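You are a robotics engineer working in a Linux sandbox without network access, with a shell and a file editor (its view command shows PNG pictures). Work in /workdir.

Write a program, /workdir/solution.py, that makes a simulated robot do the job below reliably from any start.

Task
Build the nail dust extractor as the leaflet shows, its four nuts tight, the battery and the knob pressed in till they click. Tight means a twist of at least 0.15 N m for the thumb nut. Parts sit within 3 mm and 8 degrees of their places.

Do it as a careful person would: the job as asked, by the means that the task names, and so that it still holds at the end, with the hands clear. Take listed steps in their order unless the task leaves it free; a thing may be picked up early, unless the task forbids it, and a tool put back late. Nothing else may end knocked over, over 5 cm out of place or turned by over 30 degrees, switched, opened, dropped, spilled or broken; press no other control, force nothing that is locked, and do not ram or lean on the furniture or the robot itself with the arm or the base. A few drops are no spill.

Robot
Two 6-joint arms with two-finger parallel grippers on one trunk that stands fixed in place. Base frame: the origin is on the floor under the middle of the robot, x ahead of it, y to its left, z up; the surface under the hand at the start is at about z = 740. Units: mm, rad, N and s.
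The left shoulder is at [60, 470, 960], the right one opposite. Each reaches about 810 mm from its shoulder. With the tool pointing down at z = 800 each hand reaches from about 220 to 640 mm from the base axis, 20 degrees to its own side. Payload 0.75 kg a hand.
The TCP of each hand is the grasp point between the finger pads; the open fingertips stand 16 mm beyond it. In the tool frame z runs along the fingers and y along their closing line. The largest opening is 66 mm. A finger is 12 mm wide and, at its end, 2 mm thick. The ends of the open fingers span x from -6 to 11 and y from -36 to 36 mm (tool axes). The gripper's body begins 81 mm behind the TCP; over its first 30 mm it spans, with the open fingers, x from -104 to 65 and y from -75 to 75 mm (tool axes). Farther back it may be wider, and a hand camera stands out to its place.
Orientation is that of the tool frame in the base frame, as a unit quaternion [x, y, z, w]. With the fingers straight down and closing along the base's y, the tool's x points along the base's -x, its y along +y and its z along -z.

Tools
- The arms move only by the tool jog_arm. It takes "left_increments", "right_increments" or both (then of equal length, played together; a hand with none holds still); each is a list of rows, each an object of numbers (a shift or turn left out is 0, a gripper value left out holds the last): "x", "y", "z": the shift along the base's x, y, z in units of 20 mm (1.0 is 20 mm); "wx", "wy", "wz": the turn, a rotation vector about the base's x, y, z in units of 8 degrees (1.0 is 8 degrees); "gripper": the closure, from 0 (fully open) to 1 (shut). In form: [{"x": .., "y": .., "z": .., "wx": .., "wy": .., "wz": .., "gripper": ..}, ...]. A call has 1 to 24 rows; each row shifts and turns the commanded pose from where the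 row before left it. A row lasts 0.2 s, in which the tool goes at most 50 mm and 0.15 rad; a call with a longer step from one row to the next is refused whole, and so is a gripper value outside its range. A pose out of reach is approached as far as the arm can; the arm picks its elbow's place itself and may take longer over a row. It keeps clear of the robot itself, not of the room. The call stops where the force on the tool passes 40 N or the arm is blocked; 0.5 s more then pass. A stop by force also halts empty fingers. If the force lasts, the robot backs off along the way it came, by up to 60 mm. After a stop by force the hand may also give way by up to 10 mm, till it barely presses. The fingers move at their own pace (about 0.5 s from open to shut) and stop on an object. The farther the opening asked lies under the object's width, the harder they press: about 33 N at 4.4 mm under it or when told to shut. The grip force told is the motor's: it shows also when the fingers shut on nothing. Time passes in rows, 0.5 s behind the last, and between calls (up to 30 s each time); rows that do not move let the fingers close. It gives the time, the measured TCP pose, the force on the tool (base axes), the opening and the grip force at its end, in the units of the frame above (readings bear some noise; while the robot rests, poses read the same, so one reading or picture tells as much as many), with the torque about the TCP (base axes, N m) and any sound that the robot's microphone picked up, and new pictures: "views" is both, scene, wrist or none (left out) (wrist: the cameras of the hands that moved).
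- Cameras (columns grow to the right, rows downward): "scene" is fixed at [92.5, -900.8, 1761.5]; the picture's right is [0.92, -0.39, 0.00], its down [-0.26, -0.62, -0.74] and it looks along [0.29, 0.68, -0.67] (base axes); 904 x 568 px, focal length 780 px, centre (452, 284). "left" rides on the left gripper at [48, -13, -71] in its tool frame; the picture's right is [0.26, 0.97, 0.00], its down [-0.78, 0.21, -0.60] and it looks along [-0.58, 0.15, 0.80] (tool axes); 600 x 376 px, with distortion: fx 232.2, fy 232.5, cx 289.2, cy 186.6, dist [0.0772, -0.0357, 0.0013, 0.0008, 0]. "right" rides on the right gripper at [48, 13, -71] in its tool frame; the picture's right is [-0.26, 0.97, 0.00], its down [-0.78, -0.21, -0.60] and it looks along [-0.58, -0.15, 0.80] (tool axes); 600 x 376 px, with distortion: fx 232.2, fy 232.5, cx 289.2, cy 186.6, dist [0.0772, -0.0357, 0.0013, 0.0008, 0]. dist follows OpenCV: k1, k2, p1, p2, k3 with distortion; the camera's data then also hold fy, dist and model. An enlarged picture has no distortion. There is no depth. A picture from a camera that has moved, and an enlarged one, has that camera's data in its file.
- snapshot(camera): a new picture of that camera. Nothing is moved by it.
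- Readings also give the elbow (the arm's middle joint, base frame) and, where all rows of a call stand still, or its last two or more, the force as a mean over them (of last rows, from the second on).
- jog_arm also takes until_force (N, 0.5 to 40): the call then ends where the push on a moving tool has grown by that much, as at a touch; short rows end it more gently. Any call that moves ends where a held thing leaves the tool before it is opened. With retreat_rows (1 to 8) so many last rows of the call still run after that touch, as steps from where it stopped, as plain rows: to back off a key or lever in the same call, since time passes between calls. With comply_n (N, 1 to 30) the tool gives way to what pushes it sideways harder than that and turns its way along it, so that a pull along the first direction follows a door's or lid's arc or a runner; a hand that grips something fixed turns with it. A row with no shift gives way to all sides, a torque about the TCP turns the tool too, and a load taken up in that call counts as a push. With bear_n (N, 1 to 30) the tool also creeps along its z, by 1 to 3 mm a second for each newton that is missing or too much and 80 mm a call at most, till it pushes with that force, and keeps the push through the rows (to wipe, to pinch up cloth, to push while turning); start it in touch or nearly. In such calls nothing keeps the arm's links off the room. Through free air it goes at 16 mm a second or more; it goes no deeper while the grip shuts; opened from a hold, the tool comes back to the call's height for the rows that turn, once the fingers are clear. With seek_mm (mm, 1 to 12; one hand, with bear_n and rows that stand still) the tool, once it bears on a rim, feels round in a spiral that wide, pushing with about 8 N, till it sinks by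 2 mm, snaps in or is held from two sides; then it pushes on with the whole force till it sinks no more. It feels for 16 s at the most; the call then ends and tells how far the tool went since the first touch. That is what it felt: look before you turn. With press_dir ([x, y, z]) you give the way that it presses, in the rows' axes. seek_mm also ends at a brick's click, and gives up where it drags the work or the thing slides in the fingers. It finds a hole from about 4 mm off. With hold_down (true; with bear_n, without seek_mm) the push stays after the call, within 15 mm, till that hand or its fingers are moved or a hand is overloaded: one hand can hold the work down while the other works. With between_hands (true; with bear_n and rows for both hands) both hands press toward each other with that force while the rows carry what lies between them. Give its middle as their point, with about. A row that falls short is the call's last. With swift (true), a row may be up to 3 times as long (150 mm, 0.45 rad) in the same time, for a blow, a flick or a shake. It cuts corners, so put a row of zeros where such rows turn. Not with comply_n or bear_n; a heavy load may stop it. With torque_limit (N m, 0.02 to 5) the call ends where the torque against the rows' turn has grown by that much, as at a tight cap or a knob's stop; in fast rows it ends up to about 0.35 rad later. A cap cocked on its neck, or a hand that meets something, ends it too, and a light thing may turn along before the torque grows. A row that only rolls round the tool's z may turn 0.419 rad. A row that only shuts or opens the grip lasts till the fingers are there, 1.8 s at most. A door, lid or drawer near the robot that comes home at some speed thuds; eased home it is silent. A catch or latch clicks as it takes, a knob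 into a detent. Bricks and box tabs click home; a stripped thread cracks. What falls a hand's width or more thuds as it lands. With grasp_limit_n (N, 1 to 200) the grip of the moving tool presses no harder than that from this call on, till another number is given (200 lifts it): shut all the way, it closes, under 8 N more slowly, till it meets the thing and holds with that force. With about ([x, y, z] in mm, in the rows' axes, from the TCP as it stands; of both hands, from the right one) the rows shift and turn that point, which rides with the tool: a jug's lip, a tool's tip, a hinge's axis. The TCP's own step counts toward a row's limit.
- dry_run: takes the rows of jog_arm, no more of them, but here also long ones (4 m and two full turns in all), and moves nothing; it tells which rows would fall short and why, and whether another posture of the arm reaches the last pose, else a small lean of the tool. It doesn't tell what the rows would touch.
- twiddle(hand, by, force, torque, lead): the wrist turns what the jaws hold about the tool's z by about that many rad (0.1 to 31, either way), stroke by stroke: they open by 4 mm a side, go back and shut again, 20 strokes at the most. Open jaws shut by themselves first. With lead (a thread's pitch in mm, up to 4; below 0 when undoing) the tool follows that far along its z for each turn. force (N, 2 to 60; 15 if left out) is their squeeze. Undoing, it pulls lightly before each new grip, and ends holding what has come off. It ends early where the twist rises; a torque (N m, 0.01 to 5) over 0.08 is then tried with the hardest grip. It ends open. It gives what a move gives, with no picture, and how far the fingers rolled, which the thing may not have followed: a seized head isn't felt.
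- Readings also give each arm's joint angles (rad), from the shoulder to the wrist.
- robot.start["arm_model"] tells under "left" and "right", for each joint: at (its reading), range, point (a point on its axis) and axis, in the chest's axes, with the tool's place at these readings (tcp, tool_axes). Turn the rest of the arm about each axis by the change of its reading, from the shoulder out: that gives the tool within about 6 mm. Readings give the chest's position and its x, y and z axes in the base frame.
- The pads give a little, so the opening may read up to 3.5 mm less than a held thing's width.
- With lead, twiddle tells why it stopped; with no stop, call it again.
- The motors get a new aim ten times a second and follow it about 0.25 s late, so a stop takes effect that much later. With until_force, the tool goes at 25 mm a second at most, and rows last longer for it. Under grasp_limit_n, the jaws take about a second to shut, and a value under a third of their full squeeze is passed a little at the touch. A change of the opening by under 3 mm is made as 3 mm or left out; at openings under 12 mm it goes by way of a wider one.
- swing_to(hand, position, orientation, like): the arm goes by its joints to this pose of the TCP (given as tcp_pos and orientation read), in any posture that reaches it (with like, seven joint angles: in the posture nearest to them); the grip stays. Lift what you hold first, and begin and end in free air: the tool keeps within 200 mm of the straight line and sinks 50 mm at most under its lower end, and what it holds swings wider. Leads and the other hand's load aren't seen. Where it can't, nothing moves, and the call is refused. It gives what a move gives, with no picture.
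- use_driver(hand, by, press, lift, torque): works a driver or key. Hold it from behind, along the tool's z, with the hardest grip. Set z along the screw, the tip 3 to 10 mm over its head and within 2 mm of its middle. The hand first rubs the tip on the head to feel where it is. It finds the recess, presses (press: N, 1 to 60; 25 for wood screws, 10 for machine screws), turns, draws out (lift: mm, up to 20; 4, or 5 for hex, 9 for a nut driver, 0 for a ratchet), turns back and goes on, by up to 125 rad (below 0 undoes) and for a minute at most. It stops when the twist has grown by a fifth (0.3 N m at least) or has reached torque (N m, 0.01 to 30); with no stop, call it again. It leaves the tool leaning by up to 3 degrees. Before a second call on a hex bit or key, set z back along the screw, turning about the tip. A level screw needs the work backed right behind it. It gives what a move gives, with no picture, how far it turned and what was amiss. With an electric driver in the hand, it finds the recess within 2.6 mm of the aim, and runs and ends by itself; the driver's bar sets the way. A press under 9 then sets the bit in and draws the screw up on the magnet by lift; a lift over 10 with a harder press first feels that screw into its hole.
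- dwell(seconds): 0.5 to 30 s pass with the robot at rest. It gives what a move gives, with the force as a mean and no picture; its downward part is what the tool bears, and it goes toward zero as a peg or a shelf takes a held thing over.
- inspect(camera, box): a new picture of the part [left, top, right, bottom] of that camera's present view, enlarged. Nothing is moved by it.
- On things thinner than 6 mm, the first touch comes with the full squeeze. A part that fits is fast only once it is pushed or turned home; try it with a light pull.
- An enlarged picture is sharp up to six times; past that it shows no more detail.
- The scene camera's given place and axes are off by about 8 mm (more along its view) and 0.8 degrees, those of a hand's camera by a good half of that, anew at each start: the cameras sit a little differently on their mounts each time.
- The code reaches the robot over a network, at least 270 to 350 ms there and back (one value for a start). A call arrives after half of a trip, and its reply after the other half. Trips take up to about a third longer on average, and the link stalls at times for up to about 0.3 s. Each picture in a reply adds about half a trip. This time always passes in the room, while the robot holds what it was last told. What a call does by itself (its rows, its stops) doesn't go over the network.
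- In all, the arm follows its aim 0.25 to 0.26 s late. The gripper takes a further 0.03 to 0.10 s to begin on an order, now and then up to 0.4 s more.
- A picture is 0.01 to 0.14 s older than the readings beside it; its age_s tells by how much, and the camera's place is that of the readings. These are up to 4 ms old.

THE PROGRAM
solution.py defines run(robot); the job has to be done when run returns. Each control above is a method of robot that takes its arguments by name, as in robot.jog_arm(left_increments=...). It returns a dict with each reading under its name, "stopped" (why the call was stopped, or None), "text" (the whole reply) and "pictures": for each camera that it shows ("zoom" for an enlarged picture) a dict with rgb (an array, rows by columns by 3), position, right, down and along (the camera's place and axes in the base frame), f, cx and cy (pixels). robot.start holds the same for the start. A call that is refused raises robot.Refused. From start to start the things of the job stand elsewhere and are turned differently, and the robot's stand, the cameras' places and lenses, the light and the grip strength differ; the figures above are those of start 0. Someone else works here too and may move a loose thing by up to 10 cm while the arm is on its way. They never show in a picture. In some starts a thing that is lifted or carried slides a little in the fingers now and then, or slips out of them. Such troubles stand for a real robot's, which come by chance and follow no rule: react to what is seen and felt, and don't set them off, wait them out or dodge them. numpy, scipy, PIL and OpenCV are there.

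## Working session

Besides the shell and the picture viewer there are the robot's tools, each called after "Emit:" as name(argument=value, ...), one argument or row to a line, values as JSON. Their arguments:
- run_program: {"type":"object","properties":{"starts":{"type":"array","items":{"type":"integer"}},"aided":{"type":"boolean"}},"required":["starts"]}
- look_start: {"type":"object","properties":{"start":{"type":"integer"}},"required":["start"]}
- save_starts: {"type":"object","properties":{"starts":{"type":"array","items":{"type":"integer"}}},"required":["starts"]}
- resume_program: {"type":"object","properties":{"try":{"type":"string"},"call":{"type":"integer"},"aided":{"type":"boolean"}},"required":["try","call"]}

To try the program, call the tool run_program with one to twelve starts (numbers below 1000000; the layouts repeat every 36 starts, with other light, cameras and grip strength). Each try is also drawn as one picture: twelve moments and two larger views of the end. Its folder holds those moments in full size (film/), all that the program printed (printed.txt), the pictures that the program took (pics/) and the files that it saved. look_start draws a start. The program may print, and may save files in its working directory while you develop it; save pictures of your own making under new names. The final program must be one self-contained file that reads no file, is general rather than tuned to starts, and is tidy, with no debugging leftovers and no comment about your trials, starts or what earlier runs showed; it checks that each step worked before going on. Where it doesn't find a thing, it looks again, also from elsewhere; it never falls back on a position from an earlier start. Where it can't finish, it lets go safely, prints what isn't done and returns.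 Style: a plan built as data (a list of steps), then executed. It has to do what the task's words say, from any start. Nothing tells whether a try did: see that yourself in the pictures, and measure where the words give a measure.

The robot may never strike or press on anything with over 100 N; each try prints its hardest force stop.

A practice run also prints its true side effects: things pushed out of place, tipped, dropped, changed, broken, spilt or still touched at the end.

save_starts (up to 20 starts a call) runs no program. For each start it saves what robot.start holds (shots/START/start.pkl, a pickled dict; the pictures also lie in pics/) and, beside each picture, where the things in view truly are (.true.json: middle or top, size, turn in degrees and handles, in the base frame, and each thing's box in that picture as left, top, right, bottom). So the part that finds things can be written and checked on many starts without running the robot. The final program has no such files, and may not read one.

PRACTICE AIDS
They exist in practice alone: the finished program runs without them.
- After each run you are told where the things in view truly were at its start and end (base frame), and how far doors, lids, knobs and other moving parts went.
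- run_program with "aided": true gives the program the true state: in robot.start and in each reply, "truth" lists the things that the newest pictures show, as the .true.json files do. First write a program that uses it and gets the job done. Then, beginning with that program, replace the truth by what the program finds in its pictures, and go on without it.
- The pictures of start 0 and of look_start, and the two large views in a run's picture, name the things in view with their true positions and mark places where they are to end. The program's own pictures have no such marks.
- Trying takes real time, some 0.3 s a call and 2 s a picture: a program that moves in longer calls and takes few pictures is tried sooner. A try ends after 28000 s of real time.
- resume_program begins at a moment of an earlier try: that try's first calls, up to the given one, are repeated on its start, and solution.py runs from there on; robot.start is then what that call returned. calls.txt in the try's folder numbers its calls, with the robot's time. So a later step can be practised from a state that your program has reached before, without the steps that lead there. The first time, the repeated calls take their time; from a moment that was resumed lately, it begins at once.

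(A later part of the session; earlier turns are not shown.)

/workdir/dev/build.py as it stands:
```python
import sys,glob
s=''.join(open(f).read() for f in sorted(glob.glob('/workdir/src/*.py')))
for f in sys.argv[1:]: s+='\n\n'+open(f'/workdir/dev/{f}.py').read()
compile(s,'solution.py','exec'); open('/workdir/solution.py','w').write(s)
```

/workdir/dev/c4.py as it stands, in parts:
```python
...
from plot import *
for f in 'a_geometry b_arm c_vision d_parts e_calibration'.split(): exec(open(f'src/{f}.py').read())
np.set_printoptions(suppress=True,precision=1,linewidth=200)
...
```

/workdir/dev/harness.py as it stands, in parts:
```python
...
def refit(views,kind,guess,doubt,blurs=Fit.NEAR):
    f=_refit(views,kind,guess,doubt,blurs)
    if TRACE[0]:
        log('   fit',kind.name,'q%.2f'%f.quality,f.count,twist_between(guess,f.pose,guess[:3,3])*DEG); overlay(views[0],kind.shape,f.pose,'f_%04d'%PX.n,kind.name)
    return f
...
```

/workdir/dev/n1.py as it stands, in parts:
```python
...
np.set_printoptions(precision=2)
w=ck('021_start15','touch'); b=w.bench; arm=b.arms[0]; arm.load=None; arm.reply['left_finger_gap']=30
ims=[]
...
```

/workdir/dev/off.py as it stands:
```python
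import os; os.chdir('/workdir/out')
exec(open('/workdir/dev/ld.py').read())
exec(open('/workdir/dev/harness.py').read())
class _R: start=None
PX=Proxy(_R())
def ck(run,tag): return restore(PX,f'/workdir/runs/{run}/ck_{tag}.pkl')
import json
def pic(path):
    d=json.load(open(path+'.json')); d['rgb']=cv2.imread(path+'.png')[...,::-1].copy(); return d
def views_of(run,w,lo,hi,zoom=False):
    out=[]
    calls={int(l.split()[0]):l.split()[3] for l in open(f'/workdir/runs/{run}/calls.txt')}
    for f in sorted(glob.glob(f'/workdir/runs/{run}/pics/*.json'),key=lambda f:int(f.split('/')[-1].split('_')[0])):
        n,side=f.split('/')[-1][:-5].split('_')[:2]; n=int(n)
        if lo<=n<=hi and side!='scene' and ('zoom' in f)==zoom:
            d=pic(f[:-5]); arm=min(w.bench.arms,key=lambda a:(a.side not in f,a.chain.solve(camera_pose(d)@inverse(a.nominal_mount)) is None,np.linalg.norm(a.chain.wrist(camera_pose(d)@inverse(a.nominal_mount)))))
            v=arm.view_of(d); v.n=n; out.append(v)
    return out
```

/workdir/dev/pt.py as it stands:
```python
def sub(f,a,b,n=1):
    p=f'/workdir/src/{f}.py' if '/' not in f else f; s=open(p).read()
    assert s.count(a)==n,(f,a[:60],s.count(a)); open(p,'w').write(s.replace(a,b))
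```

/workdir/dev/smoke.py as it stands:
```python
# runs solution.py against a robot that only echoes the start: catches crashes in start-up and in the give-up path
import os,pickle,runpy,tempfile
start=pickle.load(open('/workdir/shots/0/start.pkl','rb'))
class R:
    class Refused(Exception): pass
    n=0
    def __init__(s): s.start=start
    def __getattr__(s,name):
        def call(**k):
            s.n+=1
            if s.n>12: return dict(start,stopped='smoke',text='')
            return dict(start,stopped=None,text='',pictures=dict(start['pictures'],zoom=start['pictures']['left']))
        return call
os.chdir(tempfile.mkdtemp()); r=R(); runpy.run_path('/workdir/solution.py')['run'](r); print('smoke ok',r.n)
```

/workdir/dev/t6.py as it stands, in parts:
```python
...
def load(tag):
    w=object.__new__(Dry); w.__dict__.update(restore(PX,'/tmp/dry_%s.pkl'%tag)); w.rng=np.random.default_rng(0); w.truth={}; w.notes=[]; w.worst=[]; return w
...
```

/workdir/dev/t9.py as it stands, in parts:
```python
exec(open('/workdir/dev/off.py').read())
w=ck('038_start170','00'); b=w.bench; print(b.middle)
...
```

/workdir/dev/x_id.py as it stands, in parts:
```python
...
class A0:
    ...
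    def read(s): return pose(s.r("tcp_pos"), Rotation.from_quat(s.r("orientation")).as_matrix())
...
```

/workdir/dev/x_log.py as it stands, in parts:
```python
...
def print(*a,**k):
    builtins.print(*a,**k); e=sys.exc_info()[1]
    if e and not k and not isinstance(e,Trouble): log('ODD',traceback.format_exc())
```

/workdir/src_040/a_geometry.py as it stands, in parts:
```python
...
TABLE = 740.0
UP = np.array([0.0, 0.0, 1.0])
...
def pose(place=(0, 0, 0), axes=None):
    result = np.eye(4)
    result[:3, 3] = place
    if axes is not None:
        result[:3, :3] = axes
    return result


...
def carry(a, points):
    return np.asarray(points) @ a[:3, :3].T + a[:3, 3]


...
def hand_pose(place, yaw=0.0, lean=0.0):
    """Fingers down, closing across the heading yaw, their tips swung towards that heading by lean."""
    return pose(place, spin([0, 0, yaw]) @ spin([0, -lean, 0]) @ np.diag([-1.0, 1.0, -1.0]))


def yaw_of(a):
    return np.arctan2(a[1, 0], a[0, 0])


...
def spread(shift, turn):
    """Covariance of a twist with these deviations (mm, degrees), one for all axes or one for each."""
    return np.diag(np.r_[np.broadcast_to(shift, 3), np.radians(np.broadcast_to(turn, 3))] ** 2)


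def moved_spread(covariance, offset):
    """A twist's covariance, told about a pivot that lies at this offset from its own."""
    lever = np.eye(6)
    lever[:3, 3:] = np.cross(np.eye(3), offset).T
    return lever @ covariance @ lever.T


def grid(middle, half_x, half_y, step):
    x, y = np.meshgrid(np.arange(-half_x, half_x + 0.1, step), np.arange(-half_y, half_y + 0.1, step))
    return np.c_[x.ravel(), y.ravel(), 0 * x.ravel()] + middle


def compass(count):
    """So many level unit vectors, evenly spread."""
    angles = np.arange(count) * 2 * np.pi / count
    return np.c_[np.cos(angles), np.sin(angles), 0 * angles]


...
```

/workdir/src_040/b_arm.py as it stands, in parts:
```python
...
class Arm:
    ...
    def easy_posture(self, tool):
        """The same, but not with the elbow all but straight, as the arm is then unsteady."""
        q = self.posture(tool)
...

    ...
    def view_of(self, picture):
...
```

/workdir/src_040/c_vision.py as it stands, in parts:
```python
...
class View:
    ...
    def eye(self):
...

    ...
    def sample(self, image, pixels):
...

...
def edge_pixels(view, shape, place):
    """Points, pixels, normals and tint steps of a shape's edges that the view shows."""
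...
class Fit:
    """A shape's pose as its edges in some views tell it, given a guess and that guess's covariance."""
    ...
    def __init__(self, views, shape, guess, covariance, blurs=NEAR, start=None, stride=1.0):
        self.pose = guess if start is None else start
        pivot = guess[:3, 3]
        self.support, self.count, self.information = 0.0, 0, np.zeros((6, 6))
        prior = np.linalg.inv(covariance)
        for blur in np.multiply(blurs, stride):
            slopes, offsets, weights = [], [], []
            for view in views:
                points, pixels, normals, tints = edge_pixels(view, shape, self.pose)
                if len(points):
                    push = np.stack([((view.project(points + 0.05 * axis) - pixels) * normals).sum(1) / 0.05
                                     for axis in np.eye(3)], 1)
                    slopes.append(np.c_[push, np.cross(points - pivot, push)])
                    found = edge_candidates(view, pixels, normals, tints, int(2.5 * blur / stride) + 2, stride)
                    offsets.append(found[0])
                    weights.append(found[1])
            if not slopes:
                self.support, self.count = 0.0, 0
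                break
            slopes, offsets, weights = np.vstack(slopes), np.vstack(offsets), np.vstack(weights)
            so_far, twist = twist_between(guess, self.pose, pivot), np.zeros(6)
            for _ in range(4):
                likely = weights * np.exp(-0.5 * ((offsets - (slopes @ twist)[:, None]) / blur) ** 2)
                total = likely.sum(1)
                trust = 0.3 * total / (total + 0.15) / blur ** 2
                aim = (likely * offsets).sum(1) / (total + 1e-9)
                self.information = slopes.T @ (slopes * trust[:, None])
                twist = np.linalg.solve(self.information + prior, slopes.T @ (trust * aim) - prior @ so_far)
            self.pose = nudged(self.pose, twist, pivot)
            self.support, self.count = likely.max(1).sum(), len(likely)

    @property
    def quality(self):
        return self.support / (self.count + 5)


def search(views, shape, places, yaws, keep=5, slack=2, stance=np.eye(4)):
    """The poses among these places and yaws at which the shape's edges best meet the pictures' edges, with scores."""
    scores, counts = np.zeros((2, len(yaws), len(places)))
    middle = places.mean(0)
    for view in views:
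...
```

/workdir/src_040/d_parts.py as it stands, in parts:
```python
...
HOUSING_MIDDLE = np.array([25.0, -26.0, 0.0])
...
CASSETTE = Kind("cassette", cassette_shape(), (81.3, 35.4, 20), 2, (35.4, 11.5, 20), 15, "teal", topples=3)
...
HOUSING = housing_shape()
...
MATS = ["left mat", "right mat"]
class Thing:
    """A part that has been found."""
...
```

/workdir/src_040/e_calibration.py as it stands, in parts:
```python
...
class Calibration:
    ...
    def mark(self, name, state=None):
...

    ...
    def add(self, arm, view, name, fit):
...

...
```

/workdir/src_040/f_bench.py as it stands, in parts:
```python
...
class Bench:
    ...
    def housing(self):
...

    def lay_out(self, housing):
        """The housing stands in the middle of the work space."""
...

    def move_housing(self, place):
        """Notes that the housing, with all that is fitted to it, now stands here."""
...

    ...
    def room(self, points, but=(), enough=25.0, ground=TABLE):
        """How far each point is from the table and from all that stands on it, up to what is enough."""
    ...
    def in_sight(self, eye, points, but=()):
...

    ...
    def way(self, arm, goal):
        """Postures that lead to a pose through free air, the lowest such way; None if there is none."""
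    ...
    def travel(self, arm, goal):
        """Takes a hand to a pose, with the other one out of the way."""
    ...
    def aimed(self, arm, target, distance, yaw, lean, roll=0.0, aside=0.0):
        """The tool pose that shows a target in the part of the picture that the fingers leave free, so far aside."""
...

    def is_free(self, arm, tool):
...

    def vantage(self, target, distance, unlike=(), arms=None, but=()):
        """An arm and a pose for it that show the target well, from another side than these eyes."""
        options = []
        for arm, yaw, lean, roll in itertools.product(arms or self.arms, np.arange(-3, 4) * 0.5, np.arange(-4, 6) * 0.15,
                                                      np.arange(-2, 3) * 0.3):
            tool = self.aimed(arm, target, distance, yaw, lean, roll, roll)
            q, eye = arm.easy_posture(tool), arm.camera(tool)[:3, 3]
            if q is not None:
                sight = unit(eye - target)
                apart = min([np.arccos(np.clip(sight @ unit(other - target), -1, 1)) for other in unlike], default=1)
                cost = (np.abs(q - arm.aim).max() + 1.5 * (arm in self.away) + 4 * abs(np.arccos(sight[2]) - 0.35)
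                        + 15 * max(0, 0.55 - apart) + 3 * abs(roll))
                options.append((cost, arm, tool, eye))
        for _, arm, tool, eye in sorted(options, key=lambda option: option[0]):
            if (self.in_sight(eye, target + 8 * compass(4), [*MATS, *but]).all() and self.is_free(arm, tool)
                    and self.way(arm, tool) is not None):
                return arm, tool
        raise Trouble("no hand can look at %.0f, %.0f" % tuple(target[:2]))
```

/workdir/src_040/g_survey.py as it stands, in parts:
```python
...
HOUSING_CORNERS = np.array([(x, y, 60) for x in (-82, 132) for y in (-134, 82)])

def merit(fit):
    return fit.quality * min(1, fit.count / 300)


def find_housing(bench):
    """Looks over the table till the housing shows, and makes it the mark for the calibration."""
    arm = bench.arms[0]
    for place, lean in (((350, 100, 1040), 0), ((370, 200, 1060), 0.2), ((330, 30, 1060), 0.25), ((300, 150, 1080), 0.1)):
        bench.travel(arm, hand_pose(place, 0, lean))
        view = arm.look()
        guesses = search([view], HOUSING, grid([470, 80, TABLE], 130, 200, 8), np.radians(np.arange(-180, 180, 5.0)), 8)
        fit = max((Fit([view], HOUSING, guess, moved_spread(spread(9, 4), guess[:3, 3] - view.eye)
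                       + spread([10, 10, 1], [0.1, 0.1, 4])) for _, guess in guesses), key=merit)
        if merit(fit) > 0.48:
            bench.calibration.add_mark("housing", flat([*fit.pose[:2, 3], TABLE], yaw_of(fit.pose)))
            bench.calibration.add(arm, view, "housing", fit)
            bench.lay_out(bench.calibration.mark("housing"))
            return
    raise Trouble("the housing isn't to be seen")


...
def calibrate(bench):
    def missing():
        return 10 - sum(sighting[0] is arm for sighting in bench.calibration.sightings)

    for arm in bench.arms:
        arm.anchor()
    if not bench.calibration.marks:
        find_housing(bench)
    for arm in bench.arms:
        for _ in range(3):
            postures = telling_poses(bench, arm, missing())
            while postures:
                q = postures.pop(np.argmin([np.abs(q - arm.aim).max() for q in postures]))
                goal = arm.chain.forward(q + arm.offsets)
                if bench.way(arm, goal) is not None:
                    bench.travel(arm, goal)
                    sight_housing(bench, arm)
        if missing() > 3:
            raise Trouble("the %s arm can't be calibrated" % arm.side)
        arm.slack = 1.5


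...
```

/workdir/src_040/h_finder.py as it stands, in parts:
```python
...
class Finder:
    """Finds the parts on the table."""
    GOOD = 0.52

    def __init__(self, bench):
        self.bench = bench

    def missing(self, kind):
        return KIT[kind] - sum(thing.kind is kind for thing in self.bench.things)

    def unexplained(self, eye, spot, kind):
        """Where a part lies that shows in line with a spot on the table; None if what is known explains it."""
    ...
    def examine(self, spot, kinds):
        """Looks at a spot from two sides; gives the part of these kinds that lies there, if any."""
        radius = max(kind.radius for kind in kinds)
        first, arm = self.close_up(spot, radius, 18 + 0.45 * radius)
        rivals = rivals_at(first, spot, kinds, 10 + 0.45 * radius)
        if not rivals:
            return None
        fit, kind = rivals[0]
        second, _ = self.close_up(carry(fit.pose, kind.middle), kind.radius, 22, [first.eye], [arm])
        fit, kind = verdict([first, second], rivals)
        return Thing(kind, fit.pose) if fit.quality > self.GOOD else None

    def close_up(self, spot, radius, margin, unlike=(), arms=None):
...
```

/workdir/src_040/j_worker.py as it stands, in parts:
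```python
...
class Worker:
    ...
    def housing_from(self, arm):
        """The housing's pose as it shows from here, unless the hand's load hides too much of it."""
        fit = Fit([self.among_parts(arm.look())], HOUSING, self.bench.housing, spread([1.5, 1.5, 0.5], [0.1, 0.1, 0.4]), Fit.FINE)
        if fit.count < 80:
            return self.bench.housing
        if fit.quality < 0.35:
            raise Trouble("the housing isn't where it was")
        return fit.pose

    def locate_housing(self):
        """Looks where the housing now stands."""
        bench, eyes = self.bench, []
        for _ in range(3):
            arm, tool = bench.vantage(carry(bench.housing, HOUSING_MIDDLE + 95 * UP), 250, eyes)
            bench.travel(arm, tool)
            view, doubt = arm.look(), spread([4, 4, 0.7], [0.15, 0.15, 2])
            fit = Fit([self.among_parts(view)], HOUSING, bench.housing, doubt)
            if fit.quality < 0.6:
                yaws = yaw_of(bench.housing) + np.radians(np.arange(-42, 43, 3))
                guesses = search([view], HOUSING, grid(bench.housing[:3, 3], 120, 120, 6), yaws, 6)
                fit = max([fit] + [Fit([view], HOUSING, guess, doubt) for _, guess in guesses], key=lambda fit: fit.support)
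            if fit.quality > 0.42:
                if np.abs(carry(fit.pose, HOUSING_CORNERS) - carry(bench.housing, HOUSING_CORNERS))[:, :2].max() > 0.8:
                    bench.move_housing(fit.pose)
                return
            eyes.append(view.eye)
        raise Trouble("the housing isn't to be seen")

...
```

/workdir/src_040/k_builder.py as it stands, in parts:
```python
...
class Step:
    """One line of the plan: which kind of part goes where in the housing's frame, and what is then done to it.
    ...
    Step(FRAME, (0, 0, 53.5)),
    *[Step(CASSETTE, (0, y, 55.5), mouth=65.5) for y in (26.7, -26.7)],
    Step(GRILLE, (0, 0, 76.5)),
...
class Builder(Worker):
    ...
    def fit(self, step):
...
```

```bash
cd /workdir && cat > /tmp/f235.py <<'EOF'
exec(open('/workdir/dev/off.py').read())
w=ck('039_start194','00')
for a in w.bench.arms: a.offsets,a.mount,a.slack=np.zeros(6),np.eye(4),7.
arm=w.bench.arms[0]
def glare(view,fit,lim=240):
    px=edge_pixels(view,HOUSING,fit.pose)[1]
    er=cv2.erode(view.rgb.min(-1),np.ones((5,5),np.uint8))
    return int((view.sample(er,px[None])[0]>lim).sum())
arm.reply=dict(arm.reply); arm.reply['left_finger_gap']=66
for n in (6,9,12,15,21,24):
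    view=arm.view_of(pic(f'/workdir/runs/040_start235/pics/{n:03d}_left'))
    guesses = search([view], HOUSING, grid([470, 80, TABLE], 130, 200, 8), np.radians(np.arange(-180, 180, 5.0)), 8)
    fits=[Fit([view], HOUSING, guess, moved_spread(spread(9, 4), guess[:3, 3] - view.eye)+ spread([10, 10, 1], [0.1, 0.1, 4])) for _, guess in guesses]
    print(n,[(round(float(merit(f)),2),f.count,glare(view,f),f.pose[:2,3].round().tolist(),round(np.degrees(yaw_of(f.pose)))) for f in sorted(fits,key=merit)[::-1][:3]])
EOF
python /tmp/f235.py; ls runs/040_start235/pics | grep png | sort -n | head -30 | tr '\n' ' '
```

```text
6 [(0.41, 326, 30, [505.0, 253.0], 173), (0.33, 237, 2, [511.0, 282.0], 173), (0.29, 329, 82, [518.0, 259.0], 84)]
9 [(0.28, 593, 15, [504.0, 288.0], 84), (0.28, 198, 11, [495.0, -62.0], 3), (0.25, 594, 5, [480.0, 284.0], 85)]
12 [(0.35, 304, 107, [596.0, -120.0], -89), (0.25, 464, 123, [448.0, -76.0], 0), (0.22, 691, 351, [477.0, 58.0], 177)]
15 [(0.36, 426, 22, [494.0, 268.0], 173), (0.36, 426, 20, [494.0, 268.0], 173), (0.32, 413, 10, [471.0, 284.0], 84)]
21 [(0.42, 333, 29, [505.0, 253.0], 173), (0.33, 238, 3, [511.0, 283.0], 173), (0.3, 309, 35, [497.0, 268.0], 90)]
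24 [(0.5, 315, 45, [475.0, 53.0], -2), (0.3, 198, 10, [497.0, -60.0], 5), (0.25, 592, 3, [480.0, 284.0], 85)]
000_left.png 000_right.png 000_scene.png 006_left.png 009_left.png 012_left.png 015_left.png 021_left.png 024_left.png 027_left.png 030_left.png 036_left.png 039_left.png 042_left.png 043_zoom.png 045_left.png 047_zoom.png 049_left.png 050_zoom.png 053_left.png 054_zoom.png 056_left.png 057_zoom.png 062_left.png 063_zoom.png 066_left.png 067_zoom.png 069_left.png 070_zoom.png 073_left.png 
```

```bash
cd /workdir && python - <<'EOF'
exec(open('/workdir/dev/pt.py').read())
sub('k_builder','Step(CASSETTE, (0, y, 55.5), mouth=65.5)','Step(CASSETTE, (0, y, 55.5), mouth=65.5, low=58.5, rests=55.5)')
sub('f_bench','''        options = []
        for arm, yaw, lean, roll in itertools.product(arms or self.arms,''','''        options, marks = [], target + 8 * compass(4)
        marks = marks[self.room(marks, [*MATS, *but], ground=0) > 2]
        for arm, yaw, lean, roll in itertools.product(arms or self.arms,''')
sub('f_bench','''            if (self.in_sight(eye, target + 8 * compass(4), [*MATS, *but]).all() and self.is_free(arm, tool)
                    and self.way(arm, tool) is not None):
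''','''            if (len(marks) and self.in_sight(eye, marks, [*MATS, *but]).all() and self.is_free(arm, tool)
                    and self.way(arm, tool) is not None):
''')
sub('h_finder','''        return Thing(kind, fit.pose) if fit.quality > self.GOOD else None
''','''        first.tinted = second.tinted = False  # in a shadow, colours are faint but edges stay sharp
        sharpness = np.mean([refit([view], kind, fit.pose, spread(1, 0.2)).quality for view in (first, second)])
        return Thing(kind, fit.pose) if fit.quality > (0.4 if sharpness > 0.7 else 0.52) else None
''')
sub('h_finder','''    """Finds the parts on the table."""
    GOOD = 0.52
''','''    """Finds the parts on the table."""
''')
sub('c_vision','''        self.support, self.count, self.information = 0.0, 0, np.zeros((6, 6))
''','''        self.support, self.count, self.lit, self.information = 0.0, 0, 0, np.zeros((6, 6))
''')
sub('c_vision','''            slopes, offsets, weights = [], [], []
''','''            slopes, offsets, weights, glare = [], [], [], []
''')
sub('c_vision','''                    weights.append(found[1])
''','''                    weights.append(found[1])
                    glare.append(view.sample(view.rgb, pixels[None])[0].min(1) > 243)
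''')
sub('c_vision','''                self.support, self.count = 0.0, 0
''','''                self.support, self.count, self.lit = 0.0, 0, 0
''')
sub('c_vision','''            self.support, self.count = likely.max(1).sum(), len(likely)
''','''            self.support, self.count = likely.max(1).sum(), len(likely)
            self.lit = self.count - (np.concatenate(glare) & (likely.max(1) < 0.3)).sum()
''')
sub('c_vision','''        return self.support / (self.count + 5)
''','''        return self.support / (self.count + 5)

    @property
    def pale_quality(self):
        """The same for something white, whose edges are not to be asked for where the picture is burnt out."""
        return self.support / (self.lit + 5)
''')
sub('g_survey','''    return fit.quality * min(1, fit.count / 300)
''','''    return fit.pale_quality * min(1, fit.lit / 300)


def lookouts(bench):
    """High poses from which the housing may show: some set ones of the left arm, then chance ones of either."""
    for place, lean in (((350, 100, 1040), 0), ((370, 200, 1060), 0.2), ((330, 30, 1060), 0.25), ((300, 150, 1080), 0.1)):
        yield bench.arms[0], hand_pose(place, 0, lean)
    for arm in bench.arms[::-1]:
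        chances = bench.chance.uniform([0, 300, -0.8, -0.2], [160, 420, 0.8, 0.6], (500, 4))
        tools = (bench.aimed(arm, np.array([470, y, TABLE + 40]), *rest) for y, *rest in chances)
        tools = (tool for tool in tools if arm.easy_posture(tool) is not None and tool[2, 3] > 1000 and tool[0, 3] < 440)
        yield from ((arm, tool) for tool in itertools.islice(tools, 4))
''')
sub('g_survey','''    arm = bench.arms[0]
    for place, lean in (((350, 100, 1040), 0), ((370, 200, 1060), 0.2), ((330, 30, 1060), 0.25), ((300, 150, 1080), 0.1)):
        bench.travel(arm, hand_pose(place, 0, lean))
''','''    for arm, tool in lookouts(bench):
        bench.travel(arm, tool)
''')
sub('j_worker','''        if fit.count < 80:
            return self.bench.housing
        if fit.quality < 0.35:
''','''        if fit.lit < 80:
            return self.bench.housing
        if fit.pale_quality < 0.35:
''')
sub('j_worker','''        for _ in range(3):
            arm, tool = bench.vantage(carry(bench.housing, HOUSING_MIDDLE + 95 * UP), 250, eyes)
''','''        for least in (0.42, 0.42, 0.36, 0.3):
            arm, tool = bench.vantage(carry(bench.housing, HOUSING_MIDDLE + 95 * UP), 250, eyes)
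''')
sub('j_worker','''            if fit.quality < 0.6:
                yaws = yaw_of(bench.housing) + np.radians(np.arange(-42, 43, 3))
                guesses = search([view], HOUSING, grid(bench.housing[:3, 3], 120, 120, 6), yaws, 6)
                fit = max([fit] + [Fit([view], HOUSING, guess, doubt) for _, guess in guesses], key=lambda fit: fit.support)
            if fit.quality > 0.42:
                if np.abs(carry(fit.pose, HOUSING_CORNERS) - carry(bench.housing, HOUSING_CORNERS))[:, :2].max() > 0.8:
                    bench.move_housing(fit.pose)
                return
''','''            if fit.pale_quality < 0.6:
                yaws = yaw_of(bench.housing) + np.radians(np.arange(-42, 43, 3))
                guesses = search([view], HOUSING, grid(bench.housing[:3, 3], 120, 120, 6), yaws, 6)
                fit = max([fit] + [Fit([view], HOUSING, guess, doubt) for _, guess in guesses], key=lambda fit: fit.support)
            shift = np.abs(carry(fit.pose, HOUSING_CORNERS) - carry(bench.housing, HOUSING_CORNERS))[:, :2].max()
            if fit.quality > 0.42 or fit.pale_quality > least and shift < 5:
                if shift > 0.8 and fit.support > 40:
                    bench.move_housing(fit.pose)
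                return
''')
EOF
cat > /tmp/f235.py <<'EOF'
exec(open('/workdir/dev/off.py').read())
w=ck('039_start194','00')
for a in w.bench.arms: a.offsets,a.mount,a.slack=np.zeros(6),np.eye(4),7.
print([(a.side,t[:3,3].round()) for a,t in lookouts(w.bench)])
arm=w.bench.arms[0]
arm.reply=dict(arm.reply); arm.reply['left_finger_gap']=66
for n in (6,9,12,15,21,24,27,30):
    view=arm.view_of(pic(f'/workdir/runs/040_start235/pics/{n:03d}_left'))
    guesses = search([view], HOUSING, grid([470, 80, TABLE], 130, 200, 8), np.radians(np.arange(-180, 180, 5.0)), 8)
    fits=[Fit([view], HOUSING, guess, moved_spread(spread(9, 4), guess[:3, 3] - view.eye)+ spread([10, 10, 1], [0.1, 0.1, 4])) for _, guess in guesses]
    print(n,[(round(float(merit(f)),2),f.count,int(f.lit),f.pose[:2,3].round().tolist(),round(np.degrees(yaw_of(f.pose)))) for f in sorted(fits,key=merit)[::-1][:3]])
EOF
python /tmp/f235.py; cat dev/harness.py | head -80
```

```text
[('left', array([ 350.,  100., 1040.])), ('left', array([ 370.,  200., 1060.])), ('left', array([ 330.,   30., 1060.])), ('left', array([ 300.,  150., 1080.])), ('right', array([ 430., -111., 1016.])), ('right', array([ 387.,  -86., 1088.])), ('right', array([ 389., -125., 1014.])), ('right', array([ 323., -125., 1032.])), ('left', array([ 419.,  244., 1062.])), ('left', array([ 433.,  186., 1008.])), ('left', array([ 337.,   74., 1038.])), ('left', array([ 427.,  134., 1061.]))]
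6 [(0.44, 326, 273, [505.0, 253.0], 173), (0.37, 443, 317, [466.0, 258.0], 82), (0.33, 237, 218, [511.0, 282.0], 173)]
9 [(0.36, 559, 328, [577.0, 275.0], 89), (0.32, 732, 397, [587.0, 272.0], 5), (0.3, 593, 553, [504.0, 288.0], 84)]
12 [(0.5, 691, 243, [477.0, 58.0], 177), (0.38, 464, 307, [448.0, -76.0], 0), (0.35, 304, 180, [596.0, -120.0], -89)]
15 [(0.42, 426, 373, [494.0, 268.0], 173), (0.41, 426, 373, [494.0, 268.0], 173), (0.4, 487, 257, [568.0, 272.0], 92)]
21 [(0.47, 333, 286, [505.0, 253.0], 173), (0.45, 478, 250, [479.0, 51.0], 87), (0.33, 238, 221, [511.0, 283.0], 173)]
24 [(0.52, 315, 252, [475.0, 53.0], -2), (0.36, 555, 375, [573.0, 275.0], 88), (0.32, 667, 408, [580.0, 272.0], 3)]
27 [(0.64, 694, 385, [474.0, 56.0], -2), (0.6, 688, 313, [476.0, 57.0], 177), (0.59, 657, 355, [474.0, 56.0], 88)]
30 [(0.67, 425, 299, [475.0, 51.0], -3), (0.41, 425, 380, [494.0, 268.0], 173), (0.41, 425, 381, [494.0, 267.0], 173)]
import pickle,time,os,traceback
np.set_printoptions(suppress=True,precision=1,linewidth=220)
LOG=open('log.txt','w')
def log(*a): print(*a,file=LOG,flush=True)
DEG=np.array([1,1,1,57.3,57.3,57.3])
def keep(v,gap=66): return dict(rgb=v.rgb,pose=v.pose,f=v.focal,c=v.centre,lens=v.lens,tool=v.tool,gap=gap)
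class Proxy:
    def __init__(s,r): s._r=r; s.start=r.start; s.Refused=getattr(r,'Refused',None); s.n=0; s.last=r.start
    def __getattr__(s,name):
        f=getattr(s._r,name)
        def call(**k):
            s.n+=1; r=f(**k); s.last=r
            if r.get('stopped'): log('   STOP',s.n,name,r['stopped'])
            odd=[l for l in r['text'].split('\n') if l and not l.startswith(('left','right','time','chest'))]
            if odd and name not in('snapshot','inspect'): log('   TEXT',s.n,odd)
            return r
        return call
SHAPES=dict(robot=ROBOT_DECK,housing=HOUSING,walls=WALLS,zone=LEAFLET_ZONE,**{n:p[0] for n,p in PROPS.items()})
def plain(o,memo):
    if isinstance(o,Proxy): return ('@robot',)
    if isinstance(o,Step): return ('@step',PLAN.index(o))
    if isinstance(o,Kind): return ('@kind',o.name)
    if isinstance(o,(list,tuple)): return type(o)(plain(x,memo) for x in o)
    if isinstance(o,dict): return {plain(k,memo):plain(x,memo) for k,x in o.items()}
    if isinstance(o,Shape): return ('@shape',[n for n,x in SHAPES.items() if x is o][0])
    if type(o).__name__ in globals() and hasattr(o,'__dict__'):
        if id(o) in memo: return ('@ref',id(o))
        memo[id(o)]=o; return ('@obj',id(o),type(o).__name__,plain(o.__dict__,memo))
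    return o
def unplain(o,memo,robot):
    if isinstance(o,tuple) and o and isinstance(o[0],str) and o[0][:1]=='@':
        if o[0]=='@robot': return robot
        if o[0]=='@step': return PLAN[o[1]]
        if o[0]=='@kind': return [k for k in KIT if k.name==o[1]][0]
        if o[0]=='@shape': return SHAPES[o[1]]
        if o[0]=='@mat': return None
        if o[0]=='@ref': return memo[o[1]]
        x=object.__new__(globals()[o[2]]); memo[o[1]]=x; x.__dict__.update(unplain(o[3],memo,robot)); return x
    if isinstance(o,(list,tuple)): return type(o)(unplain(x,memo,robot) for x in o)
    if isinstance(o,dict): return {unplain(k,memo,robot):unplain(x,memo,robot) for k,x in o.items()}
    return o
def checkpoint(P,w,tag):
    pickle.dump((P.n,plain(w,{})),open(f'ck_{tag}.pkl','wb')); log(f'CK {tag} call {P.n} t {max(a.reply["time"] for a in w.bench.arms)}')
def restore(P,path):
    P.n,d=pickle.load(open(path,'rb')); return unplain(d,{},P)
def overlay(v,shape,P,name,text=''):
    im=v.rgb[...,::-1].copy()
    for p in edge_pixels(v,shape,P)[1]: cv2.circle(im,(int(p[0]*16),int(p[1]*16)),12,(0,0,255),-1,cv2.LINE_AA,4)
    cv2.putText(im,text,(3,14),0,.5,(0,255,255),1); cv2.imwrite(name+'.jpg',im)

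def run(robot):
    global PX
    PX=Proxy(robot)
    try: main(PX)
    except Exception: log(traceback.format_exc()); print(traceback.format_exc()[-300:])
    pickle.dump(REC,open('rec.pkl','wb'))
def peek(arm,pts,shapes=(),name='p'):
    v=arm.zoom(pts); im=v.rgb[...,::-1].copy()
    for shape,P in shapes:
        for p in edge_pixels(v,shape,P)[1]: cv2.circle(im,(int(p[0]*16),int(p[1]*16)),12,(0,0,255),-1,cv2.LINE_AA,4)
    cv2.imwrite('f_%04d%s.jpg'%(PX.n,name),im); return v
_refit=refit; TRACE=[0]; REC=[]
def refit(views,kind,guess,doubt,blurs=Fit.NEAR):
    f=_refit(views,kind,guess,doubt,blurs)
    if TRACE[0]:
        log('   fit',kind.name,'q%.2f'%f.quality,f.count,twist_between(guess,f.pose,guess[:3,3])*DEG); overlay(views[0],kind.shape,f.pose,'f_%04d'%PX.n,kind.name)
    return f
_play=Arm.play
def play(self,*a,**k):
    _play(self,*a,**k)
    REC.append((self.side,self.chain.solve(self.command),self.angles,np.r_[self.reading('ft_force'),self.reading('ft_torque')],self.way.copy(),self.aim))
    if TRACE[0]>1: log('     ',PX.n,'z%.1f'%self.target[2,3],'err',self.error*DEG,'F',np.array(self.reading('ft_force')),'gap',self.gap)
Arm.play=play
```

```bash
cd /workdir && python - <<'EOF'
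import glob,json
ys=[]
for f in sorted(glob.glob('shots/*/pics/*scene.true.json')+glob.glob('shots/*/*scene.true.json')):
    d=json.load(open(f))
    items=d if isinstance(d,list) else d.get('things',d)
    for t in (items if isinstance(items,list) else items.values()):
        if 'housing' in str(t.get('name','')): ys.append([v for k,v in t.items() if 'turn' in k][0])
print(len(ys),sorted(ys))
EOF
python - <<'EOF'
exec(open('/workdir/dev/pt.py').read())
sub('g_survey','''def merit(fit):
    return fit.pale_quality * min(1, fit.lit / 300)
''','''def merit(fit):
    return fit.quality * min(1, fit.count / 300)
''')
sub('g_survey','''    if merit(fit) > 0.48:
        bench.calibration.add(arm, view, "housing", fit)
        bench.lay_out(bench.calibration.mark("housing"))


def calibrate''','''    if merit(fit) > 0.48 or fit.pale_quality > 0.6 and fit.lit > 300:
        bench.calibration.add(arm, view, "housing", fit)
        bench.lay_out(bench.calibration.mark("housing"))


def calibrate''')
EOF
```

```text
Traceback (most recent call last):
  File "<stdin>", line 7, in <module>
IndexError: list index out of range
```

```bash
cd /workdir && f=$(ls shots/*/pics/*scene.true.json | head -1); python -c "
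import json;d=json.load(open('$f'));print(str(d)[:400])"; python - <<'EOF'
import glob,json
ys=[]
for f in sorted(glob.glob('/workdir/shots/*/pics/*scene.true.json')):
    d=json.load(open(f))
    items=d if isinstance(d,list) else d.get('things',d)
    for t in (items if isinstance(items,list) else items.values()):
        if 'housing' in str(t.get('name','')): ys.append([v for k,v in t.items() if 'deg' in k or 'yaw' in k][:1])
print(len(ys),sorted(ys))
EOF
```

```text
{'time_s': 0.0, 'things': [{'name': 'extractor housing', 'centre': [511.0, 155.0, 784.0], 'size': [216.0, 214.0, 89.0], 'yaw': -89.0, 'tilt': 0, 'foot_top_z': [740.0, 829.0], 'box': [372, 204, 519, 328]}, {'name': 'fan damper', 'centre': [341.0, 471.0, 745.0], 'size': [15.0, 14.0, 10.0], 'yaw': 39.0, 'tilt': 0, 'foot_top_z': [740.0, 750.0]}, {'name': 'frame spacer', 'centre': [684.0, 294.0, 745.0]
36 [[-96.0], [-93.0], [-93.0], [-93.0], [-92.0], [-92.0], [-92.0], [-91.0], [-91.0], [-91.0], [-90.0], [-90.0], [-90.0], [-90.0], [-90.0], [-90.0], [-90.0], [-90.0], [-90.0], [-90.0], [-90.0], [-90.0], [-90.0], [-90.0], [-90.0], [-90.0], [-89.0], [-89.0], [-89.0], [-89.0], [-88.0], [-88.0], [-87.0], [-86.0], [-85.0], [88.0]]
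```

```bash
cd /workdir && rm -rf src_042 && cp -r src src_042 && python dev/build.py harness x_log x_full && python dev/smoke.py | tail -3 | cut -c1-200
```

```text
<run_path>.Trouble: the calibration failed 12 times

smoke ok 24
```

Emit:
run_program(
  starts=[235,239,216,253],
)

```text
start 235: the program ran to its end; ended at 3790 s after 1986 calls; force stops 0; side effects: none; picture: runs/042_start235/film.png
truly, at the start (base frame, mm): extractor housing middle [513.0, 45.0, 784.0], turned -92.0 degrees; fan damper middle [369.0, 354.0, 745.0], turned 73.0 degrees; frame spacer middle [405.0, 240.0, 753.0], turned -33.0 degrees; fan damper middle [524.0, 522.0, 749.0], turned -158.0 degrees; frame spacer middle [555.0, 460.0, 753.0], turned 142.0 degrees; fan damper middle [448.0, 313.0, 753.0], turned 100.0 degrees; frame spacer middle [436.0, 479.0, 753.0], turned -28.0 degrees; fan damper middle [343.0, 322.0, 745.0], turned 6.0 degrees; frame spacer middle [329.0, 409.0, 745.0], turned -70.0 degrees; extractor fan middle [700.0, 467.0, 760.0], turned 155.0 degrees; filter frame middle [600.0, 282.0, 759.0], turned 4.0 degrees; filter cassette middle [392.0, -150.0, 758.0], turned -55.0 degrees; filter cassette middle [579.0, -498.0, 750.0], turned -8.0 degrees; extractor grille middle [552.0, -173.0, 763.0], turned -90.0 degrees; wrist rest middle [407.0, -382.0, 763.0], turned -87.0 degrees; thumb nut middle [355.0, -55.0, 747.0], turned 4.0 degrees
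truly, at the end (base frame, mm): extractor housing middle [510.0, 49.0, 784.0], turned -93.0 degrees; filter frame middle [486.0, 76.0, 804.0], turned 87.0 degrees; filter cassette middle [485.0, 49.0, 805.0], turned 87.0 degrees; filter cassette middle [488.0, 103.0, 805.0], turned -93.0 degrees; extractor grille middle [486.0, 77.0, 823.0], turned -93.0 degrees; wrist rest middle [592.0, 71.0, 833.0], turned -93.0 degrees; thumb nut middle [537.0, 21.0, 825.0], turned -62.0 degrees; thumb nut middle [542.0, 126.0, 825.0], turned 100.0 degrees; thumb nut middle [437.0, 131.0, 825.0], turned 135.0 degrees; thumb nut middle [432.0, 26.0, 825.0], turned -138.0 degrees; battery pack middle [541.0, -34.0, 781.0], turned 87.0 degrees; speed knob middle [440.0, -30.0, 795.0], turned 90.0 degrees; fan board middle [550.0, 366.0, 745.0], turned -96.0 degrees; grille board middle [500.0, -235.0, 748.0], turned -90.0 degrees
the wrist rest at 105, 0: the left hand doesn't get where it is sent
DONE

start 239: the program ran to its end; ended at 10274 s after 4390 calls; force stops 0; side effects: none; picture: runs/042_start239/film.png
truly, at the start (base frame, mm): extractor housing middle [500.0, 38.0, 784.0], turned -90.0 degrees; fan damper middle [444.0, 477.0, 747.0], turned -176.0 degrees; frame spacer middle [318.0, 362.0, 745.0], turned 157.0 degrees; fan damper middle [443.0, 553.0, 745.0], turned -54.0 degrees; frame spacer middle [462.0, 433.0, 753.0], turned 101.0 degrees; fan damper middle [348.0, -32.0, 745.0], turned 26.0 degrees; frame spacer middle [442.0, 153.0, 745.0], turned 122.0 degrees; fan damper middle [317.0, 464.0, 745.0], turned -115.0 degrees; extractor fan middle [636.0, 416.0, 760.0], turned -123.0 degrees; filter frame middle [555.0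, 245.0, 759.0], turned -91.0 degrees; filter cassette middle [596.0, -289.0, 758.0], turned -90.0 degrees; filter cassette middle [628.0, -383.0, 758.0], turned -39.0 degrees; extractor grille middle [552.0, -173.0, 763.0], turned -90.0 degrees; wrist rest middle [377.0, -370.0, 763.0], turned -87.0 degrees; thumb nut middle [367.0, -229.0, 755.0], turned -78.0 degrees; thumb nut middle [306.0, -50.0, 747.0], turned -145.0 degrees
truly, at the end (base frame, mm): extractor housing middle [501.0, 38.0, 784.0], turned -90.0 degrees; frame spacer middle [528.0, 11.0, 788.0], turned -141.0 degrees; fan damper middle [528.0, 12.0, 753.0], turned 42.0 degrees; frame spacer middle [423.0, 117.0, 788.0], turned -58.0 degrees; extractor fan middle [476.0, 64.0, 770.0], turned -180.0 degrees; filter frame middle [555.0, 245.0, 759.0], turned -91.0 degrees; filter cassette middle [596.0, -289.0, 758.0], turned -90.0 degrees; filter cassette middle [628.0, -383.0, 758.0], turned -39.0 degrees; extractor grille middle [552.0, -173.0, 763.0], turned -90.0 degrees; wrist rest middle [581.0, 64.0, 833.0], turned -90.0 degrees; thumb nut middle [367.0, -229.0, 755.0], turned -78.0 degrees; thumb nut middle [306.0, -50.0, 747.0], turned -145.0 degrees; thumb nut middle [353.0, 92.0, 747.0], turned -40.0 degrees; thumb nut middle [331.0, 156.0, 747.0], turned 38.0 degrees; battery pack middle [535.0, -44.0, 781.0], turned 90.0 degrees; speed knob middle [434.0, -44.0, 795.0], turned 22.0 degrees
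the spacer at -52, -52: the spacer doesn't sit right in the hand
the spacer at -52, -52: no such part is to be seen
the spacer at -52, -52: no such part is to be seen
the spacer at -52, -52: no such part is to be seen
the spacer at -52, -52: no such part is to be seen
the spacer at -52, -52: no such part is to be seen
the spacer at -52, -52: no such part is to be seen
the spacer at -52, -52: no such part is to be seen
the spacer at -52, -52: no such part is to be seen
the spacer at -52, -52: no such part is to be seen
the spacer at -52, -52: no such part is to be seen
the spacer at -52, -52: no such part is to be seen
the knob at -42, -108: the knob isn't where it was
the battery at 60, -108: the battery can't be got to its place
the battery at 60, -108: the battery can't be got to its place
FAILED [0]

start 216: the program ran to its end; ended at 3320 s after 1714 calls; force stops 0; side effects: none; picture: runs/042_start216/film.png
truly, at the start (base frame, mm): extractor housing middle [511.0, 155.0, 784.0], turned -89.0 degrees; fan damper middle [341.0, 471.0, 745.0], turned 39.0 degrees; frame spacer middle [684.0, 295.0, 745.0], turned -134.0 degrees; fan damper middle [413.0, 343.0, 753.0], turned -103.0 degrees; frame spacer middle [641.0, 303.0, 745.0], turned -24.0 degrees; fan damper middle [346.0, 161.0, 745.0], turned 131.0 degrees; frame spacer middle [424.0, 545.0, 753.0], turned -102.0 degrees; fan damper middle [370.0, 283.0, 745.0], turned 19.0 degrees; frame spacer middle [482.0, 359.0, 753.0], turned -69.0 degrees; extractor fan middle [538.0, 620.0, 760.0], turned -126.0 degrees; filter frame middle [563.0, 406.0, 759.0], turned -90.0 degrees; filter cassette middle [494.0, -249.0, 758.0], turned 118.0 degrees; filter cassette middle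 [683.0, -290.0, 755.0], turned -144.0 degrees; extractor grille middle [566.0, -67.0, 763.0], turned -88.0 degrees; wrist rest middle [355.0, -106.0, 761.0], turned -101.0 degrees; thumb nut middle [445.0, -18.0, 755.0], turned 148.0 degrees
truly, at the end (base frame, mm): extractor housing middle [509.0, 156.0, 784.0], turned -90.0 degrees; filter frame middle [484.0, 183.0, 804.0], turned -90.0 degrees; filter cassette middle [485.0, 155.0, 805.0], turned -90.0 degrees; filter cassette middle [484.0, 209.0, 805.0], turned -90.0 degrees; extractor grille middle [485.0, 182.0, 823.0], turned 90.0 degrees; wrist rest middle [589.0, 183.0, 833.0], turned -90.0 degrees; thumb nut middle [432.0, 129.0, 825.0], turned 102.0 degrees; thumb nut middle [431.0, 234.0, 825.0], turned -178.0 degrees; thumb nut middle [536.0, 235.0, 825.0], turned -63.0 degrees; battery pack middle [544.0, 74.0, 782.0], turned 90.0 degrees; fan board middle [512.0, 478.0, 745.0], turned -90.0 degrees
DONE

start 253: the program ran to its end; ended at 3803 s after 1926 calls; force stops 0; side effects: none; picture: runs/042_start253/film.png
truly, at the start (base frame, mm): extractor housing middle [460.0, 0.0, 784.0], turned -90.0 degrees; fan damper middle [345.0, 295.0, 753.0], turned 14.0 degrees; frame spacer middle [521.0, 486.0, 745.0], turned 115.0 degrees; fan damper middle [442.0, 131.0, 745.0], turned -18.0 degrees; frame spacer middle [331.0, 230.0, 753.0], turned -68.0 degrees; frame spacer middle [316.0, -93.0, 745.0], turned 125.0 degrees; fan damper middle [285.0, 53.0, 745.0], turned 179.0 degrees; frame spacer middle [278.0, 320.0, 745.0], turned 174.0 degrees; extractor fan middle [502.0, 357.0, 760.0], turned -90.0 degrees; filter frame middle [502.0, 213.0, 759.0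], turned -90.0 degrees; filter cassette middle [599.0, -377.0, 757.0], turned 95.0 degrees; filter cassette middle [517.0, -519.0, 750.0], turned 105.0 degrees; extractor grille middle [502.0, -223.0, 763.0], turned -90.0 degrees; wrist rest middle [334.0, -447.0, 760.0], turned 10.0 degrees; thumb nut middle [290.0, 100.0, 747.0], turned -83.0 degrees; thumb nut middle [618.0, -102.0, 747.0], turned -64.0 degrees
truly, at the end (base frame, mm): extractor housing middle [433.0, 13.0, 784.0], turned -90.0 degrees; filter frame middle [408.0, 40.0, 804.0], turned -90.0 degrees; filter cassette middle [409.0, 67.0, 805.0], turned 90.0 degrees; filter cassette middle [409.0, 13.0, 805.0], turned 90.0 degrees; extractor grille middle [408.0, 39.0, 823.0], turned -90.0 degrees; wrist rest middle [514.0, 39.0, 833.0], turned -90.0 degrees; thumb nut middle [461.0, 92.0, 825.0], turned -96.0 degrees; thumb nut middle [356.0, -13.0, 825.0], turned -105.0 degrees; thumb nut middle [356.0, 92.0, 825.0], turned -16.0 degrees; thumb nut middle [461.0, -13.0, 825.0], turned 119.0 degrees; battery pack middle [468.0, -69.0, 781.0], turned -90.0 degrees; speed knob middle [366.0, -69.0, 795.0], turned -63.0 degrees; grille board middle [450.0, -285.0, 748.0], turned -90.0 degrees; fan board middle [450.0, 285.0, 745.0], turned -90.0 degrees
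the damper at -52, 52: the damper isn't where it was
DONE
```

```bash
cd /workdir; grep -v '  fit\|TEXT\|  dip\|  turn\|anchor\|   down\|   gap' runs/042_start239/log.txt | grep -n 'spacer\|CK' | cut -c1-190 | head -70
```

```text
19: EX 243 [675.3 160.8 752. ] ['spacer'] ('spacer', array([680.5, 160.7, 740. ]), 'tilt 0')
20: EX 247 [458.9 433.2 752. ] ['spacer'] ('spacer', array([458.9, 432.7, 747.5]), 'tilt 0')
21: EX 251 [316.1 354.9 752. ] ['spacer'] ('spacer', array([314.4, 362.1, 739.6]), 'tilt 0')
22: EX 255 [439.1 157.6 752. ] ['spacer'] None
23: EX 260 [735.  241.9 752. ] ['spacer'] None
24: EX 264 [ 521.7 -410.4  752. ] ['spacer'] None
25: SEARCH 264 ['spacer'] 700
26: EX 378 [436.7 155.9 752. ] ['spacer'] ('spacer', array([438.1, 152.1, 739.5]), 'tilt 0')
27:CK 00 call 378 t 937.4
37:CK 01 call 410 t 1017.8
46:CK 02 call 446 t 1070.3
55:CK 03 call 479 t 1123.2
67:CK 04 call 545 t 1237.3
76:CK 05 call 599 t 1315.9
77:STEP 5 the spacer at 52, 52 call 599 real 696 cpu 196
78: TAKE spacer [458.9 432.7 747.5] tilt 0 left lean 5->5 cost 0.2  True call 599
85:CK 06 call 632 t 1366.4
86:STEP 6 the spacer at 52, -52 call 632 real 729 cpu 199
87: TAKE spacer [314.4 362.1 739.6] tilt 0 left lean 20->20 cost 1.5  True call 632
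94:CK 07 call 672 t 1428.0
95:STEP 7 the spacer at -52, 52 call 672 real 774 cpu 200
96: TAKE spacer [680.5 160.7 740. ] tilt 0 left lean 35->35 cost 2.6  True call 672
103:CK 08 call 707 t 1483.4
104:STEP 8 the spacer at -52, -52 call 707 real 805 cpu 204
105: TAKE spacer [438.1 152.1 739.5] tilt 0 left lean 40->40 cost 4.6  True call 707
114: TROUBLE the spacer doesn't sit right in the hand call 752
116: TROUBLE the spacer  call 770
119: EX 778 [439.3 155.6 747. ] ['spacer'] None
120: SEARCH 778 ['spacer'] 150
121: EX 792 [427.2 152.9 752. ] ['spacer'] None
122: SEARCH 792 ['spacer'] 700
123: EX 916 [427.1 150.2 752. ] ['spacer'] None
124: EX 921 [ 360.8 -235.8  767. ] ['spacer'] None
125: EX 924 [395.9 121.7 782. ] ['spacer'] None
126: SEARCH 924 ['spacer'] 700
127: EX 1054 [427.5 151.8 752. ] ['spacer'] None
128: EX 1060 [ 640.6 -356.5  779. ] ['spacer'] None
129: EX 1062 [ 618.1 -571.7  812. ] ['spacer'] None
130: EX 1064 [ 594.8 -569.1  848. ] ['spacer'] None
131: EX 1068 [ 599.8 -401.5  770. ] ['spacer'] None
132: EX 1070 [ 588.9 -576.4  758. ] ['spacer'] None
136: SEARCH 1076 ['spacer'] 700
137: EX 1205 [428.7 151.9 752. ] ['spacer'] None
138: EX 1209 [ 619.2 -568.8  803. ] ['spacer'] None
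139: EX 1211 [ 613.5 -385.1  773. ] ['spacer'] None
140: EX 1213 [ 597.  -393.8  773. ] ['spacer'] None
141: EX 1217 [ 627.1 -369.5  776. ] ['spacer'] None
142: EX 1219 [ 590.5 -571.5  788. ] ['spacer'] None
143: EX 1221 [ 742.5 -164.4  752. ] ['spacer'] None
144: SEARCH 1221 ['spacer'] 700
145: EX 1344 [426.7 152.3 752. ] ['spacer'] None
146: EX 1349 [ 361.9 -229.2  767. ] ['spacer'] None
147: EX 1353 [ 603.7 -393.9  773. ] ['spacer'] None
148: EX 1355 [ 609.4 -570.8  821. ] ['spacer'] None
149: EX 1357 [ 612.6 -376.3  776. ] ['spacer'] None
150: EX 1359 [299.4 -56.5 761. ] ['spacer'] None
151: EX 1361 [290.5  57.6 752. ] ['spacer'] None
152: EX 1364 [ 490.5 -581.7  752. ] ['spacer'] None
153: EX 1366 [ 599.4 -570.1  767. ] ['spacer'] None
154: EX 1368 [ 627.1 -570.2  758. ] ['spacer'] None
158: SEARCH 1373 ['spacer'] 700
159: EX 1505 [423.  151.1 752. ] ['spacer'] None
160: EX 1509 [ 606.2 -571.4  791. ] ['spacer'] None
161: EX 1511 [ 588.  -576.3  788. ] ['spacer'] None
162: EX 1514 [ 628.2 -571.7  779. ] ['spacer'] None
163: EX 1516 [ 563.  -575.3  752. ] ['spacer'] None
164: EX 1518 [ 618.7 -571.   770. ] ['spacer'] None
165: EX 1520 [ 575.5 -579.5  752. ] ['spacer'] None
166: EX 1522 [ 591.2 -568.5  848. ] ['spacer'] None
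167: EX 1524 [ 586.6 -580.6  848. ] ['spacer'] None
```

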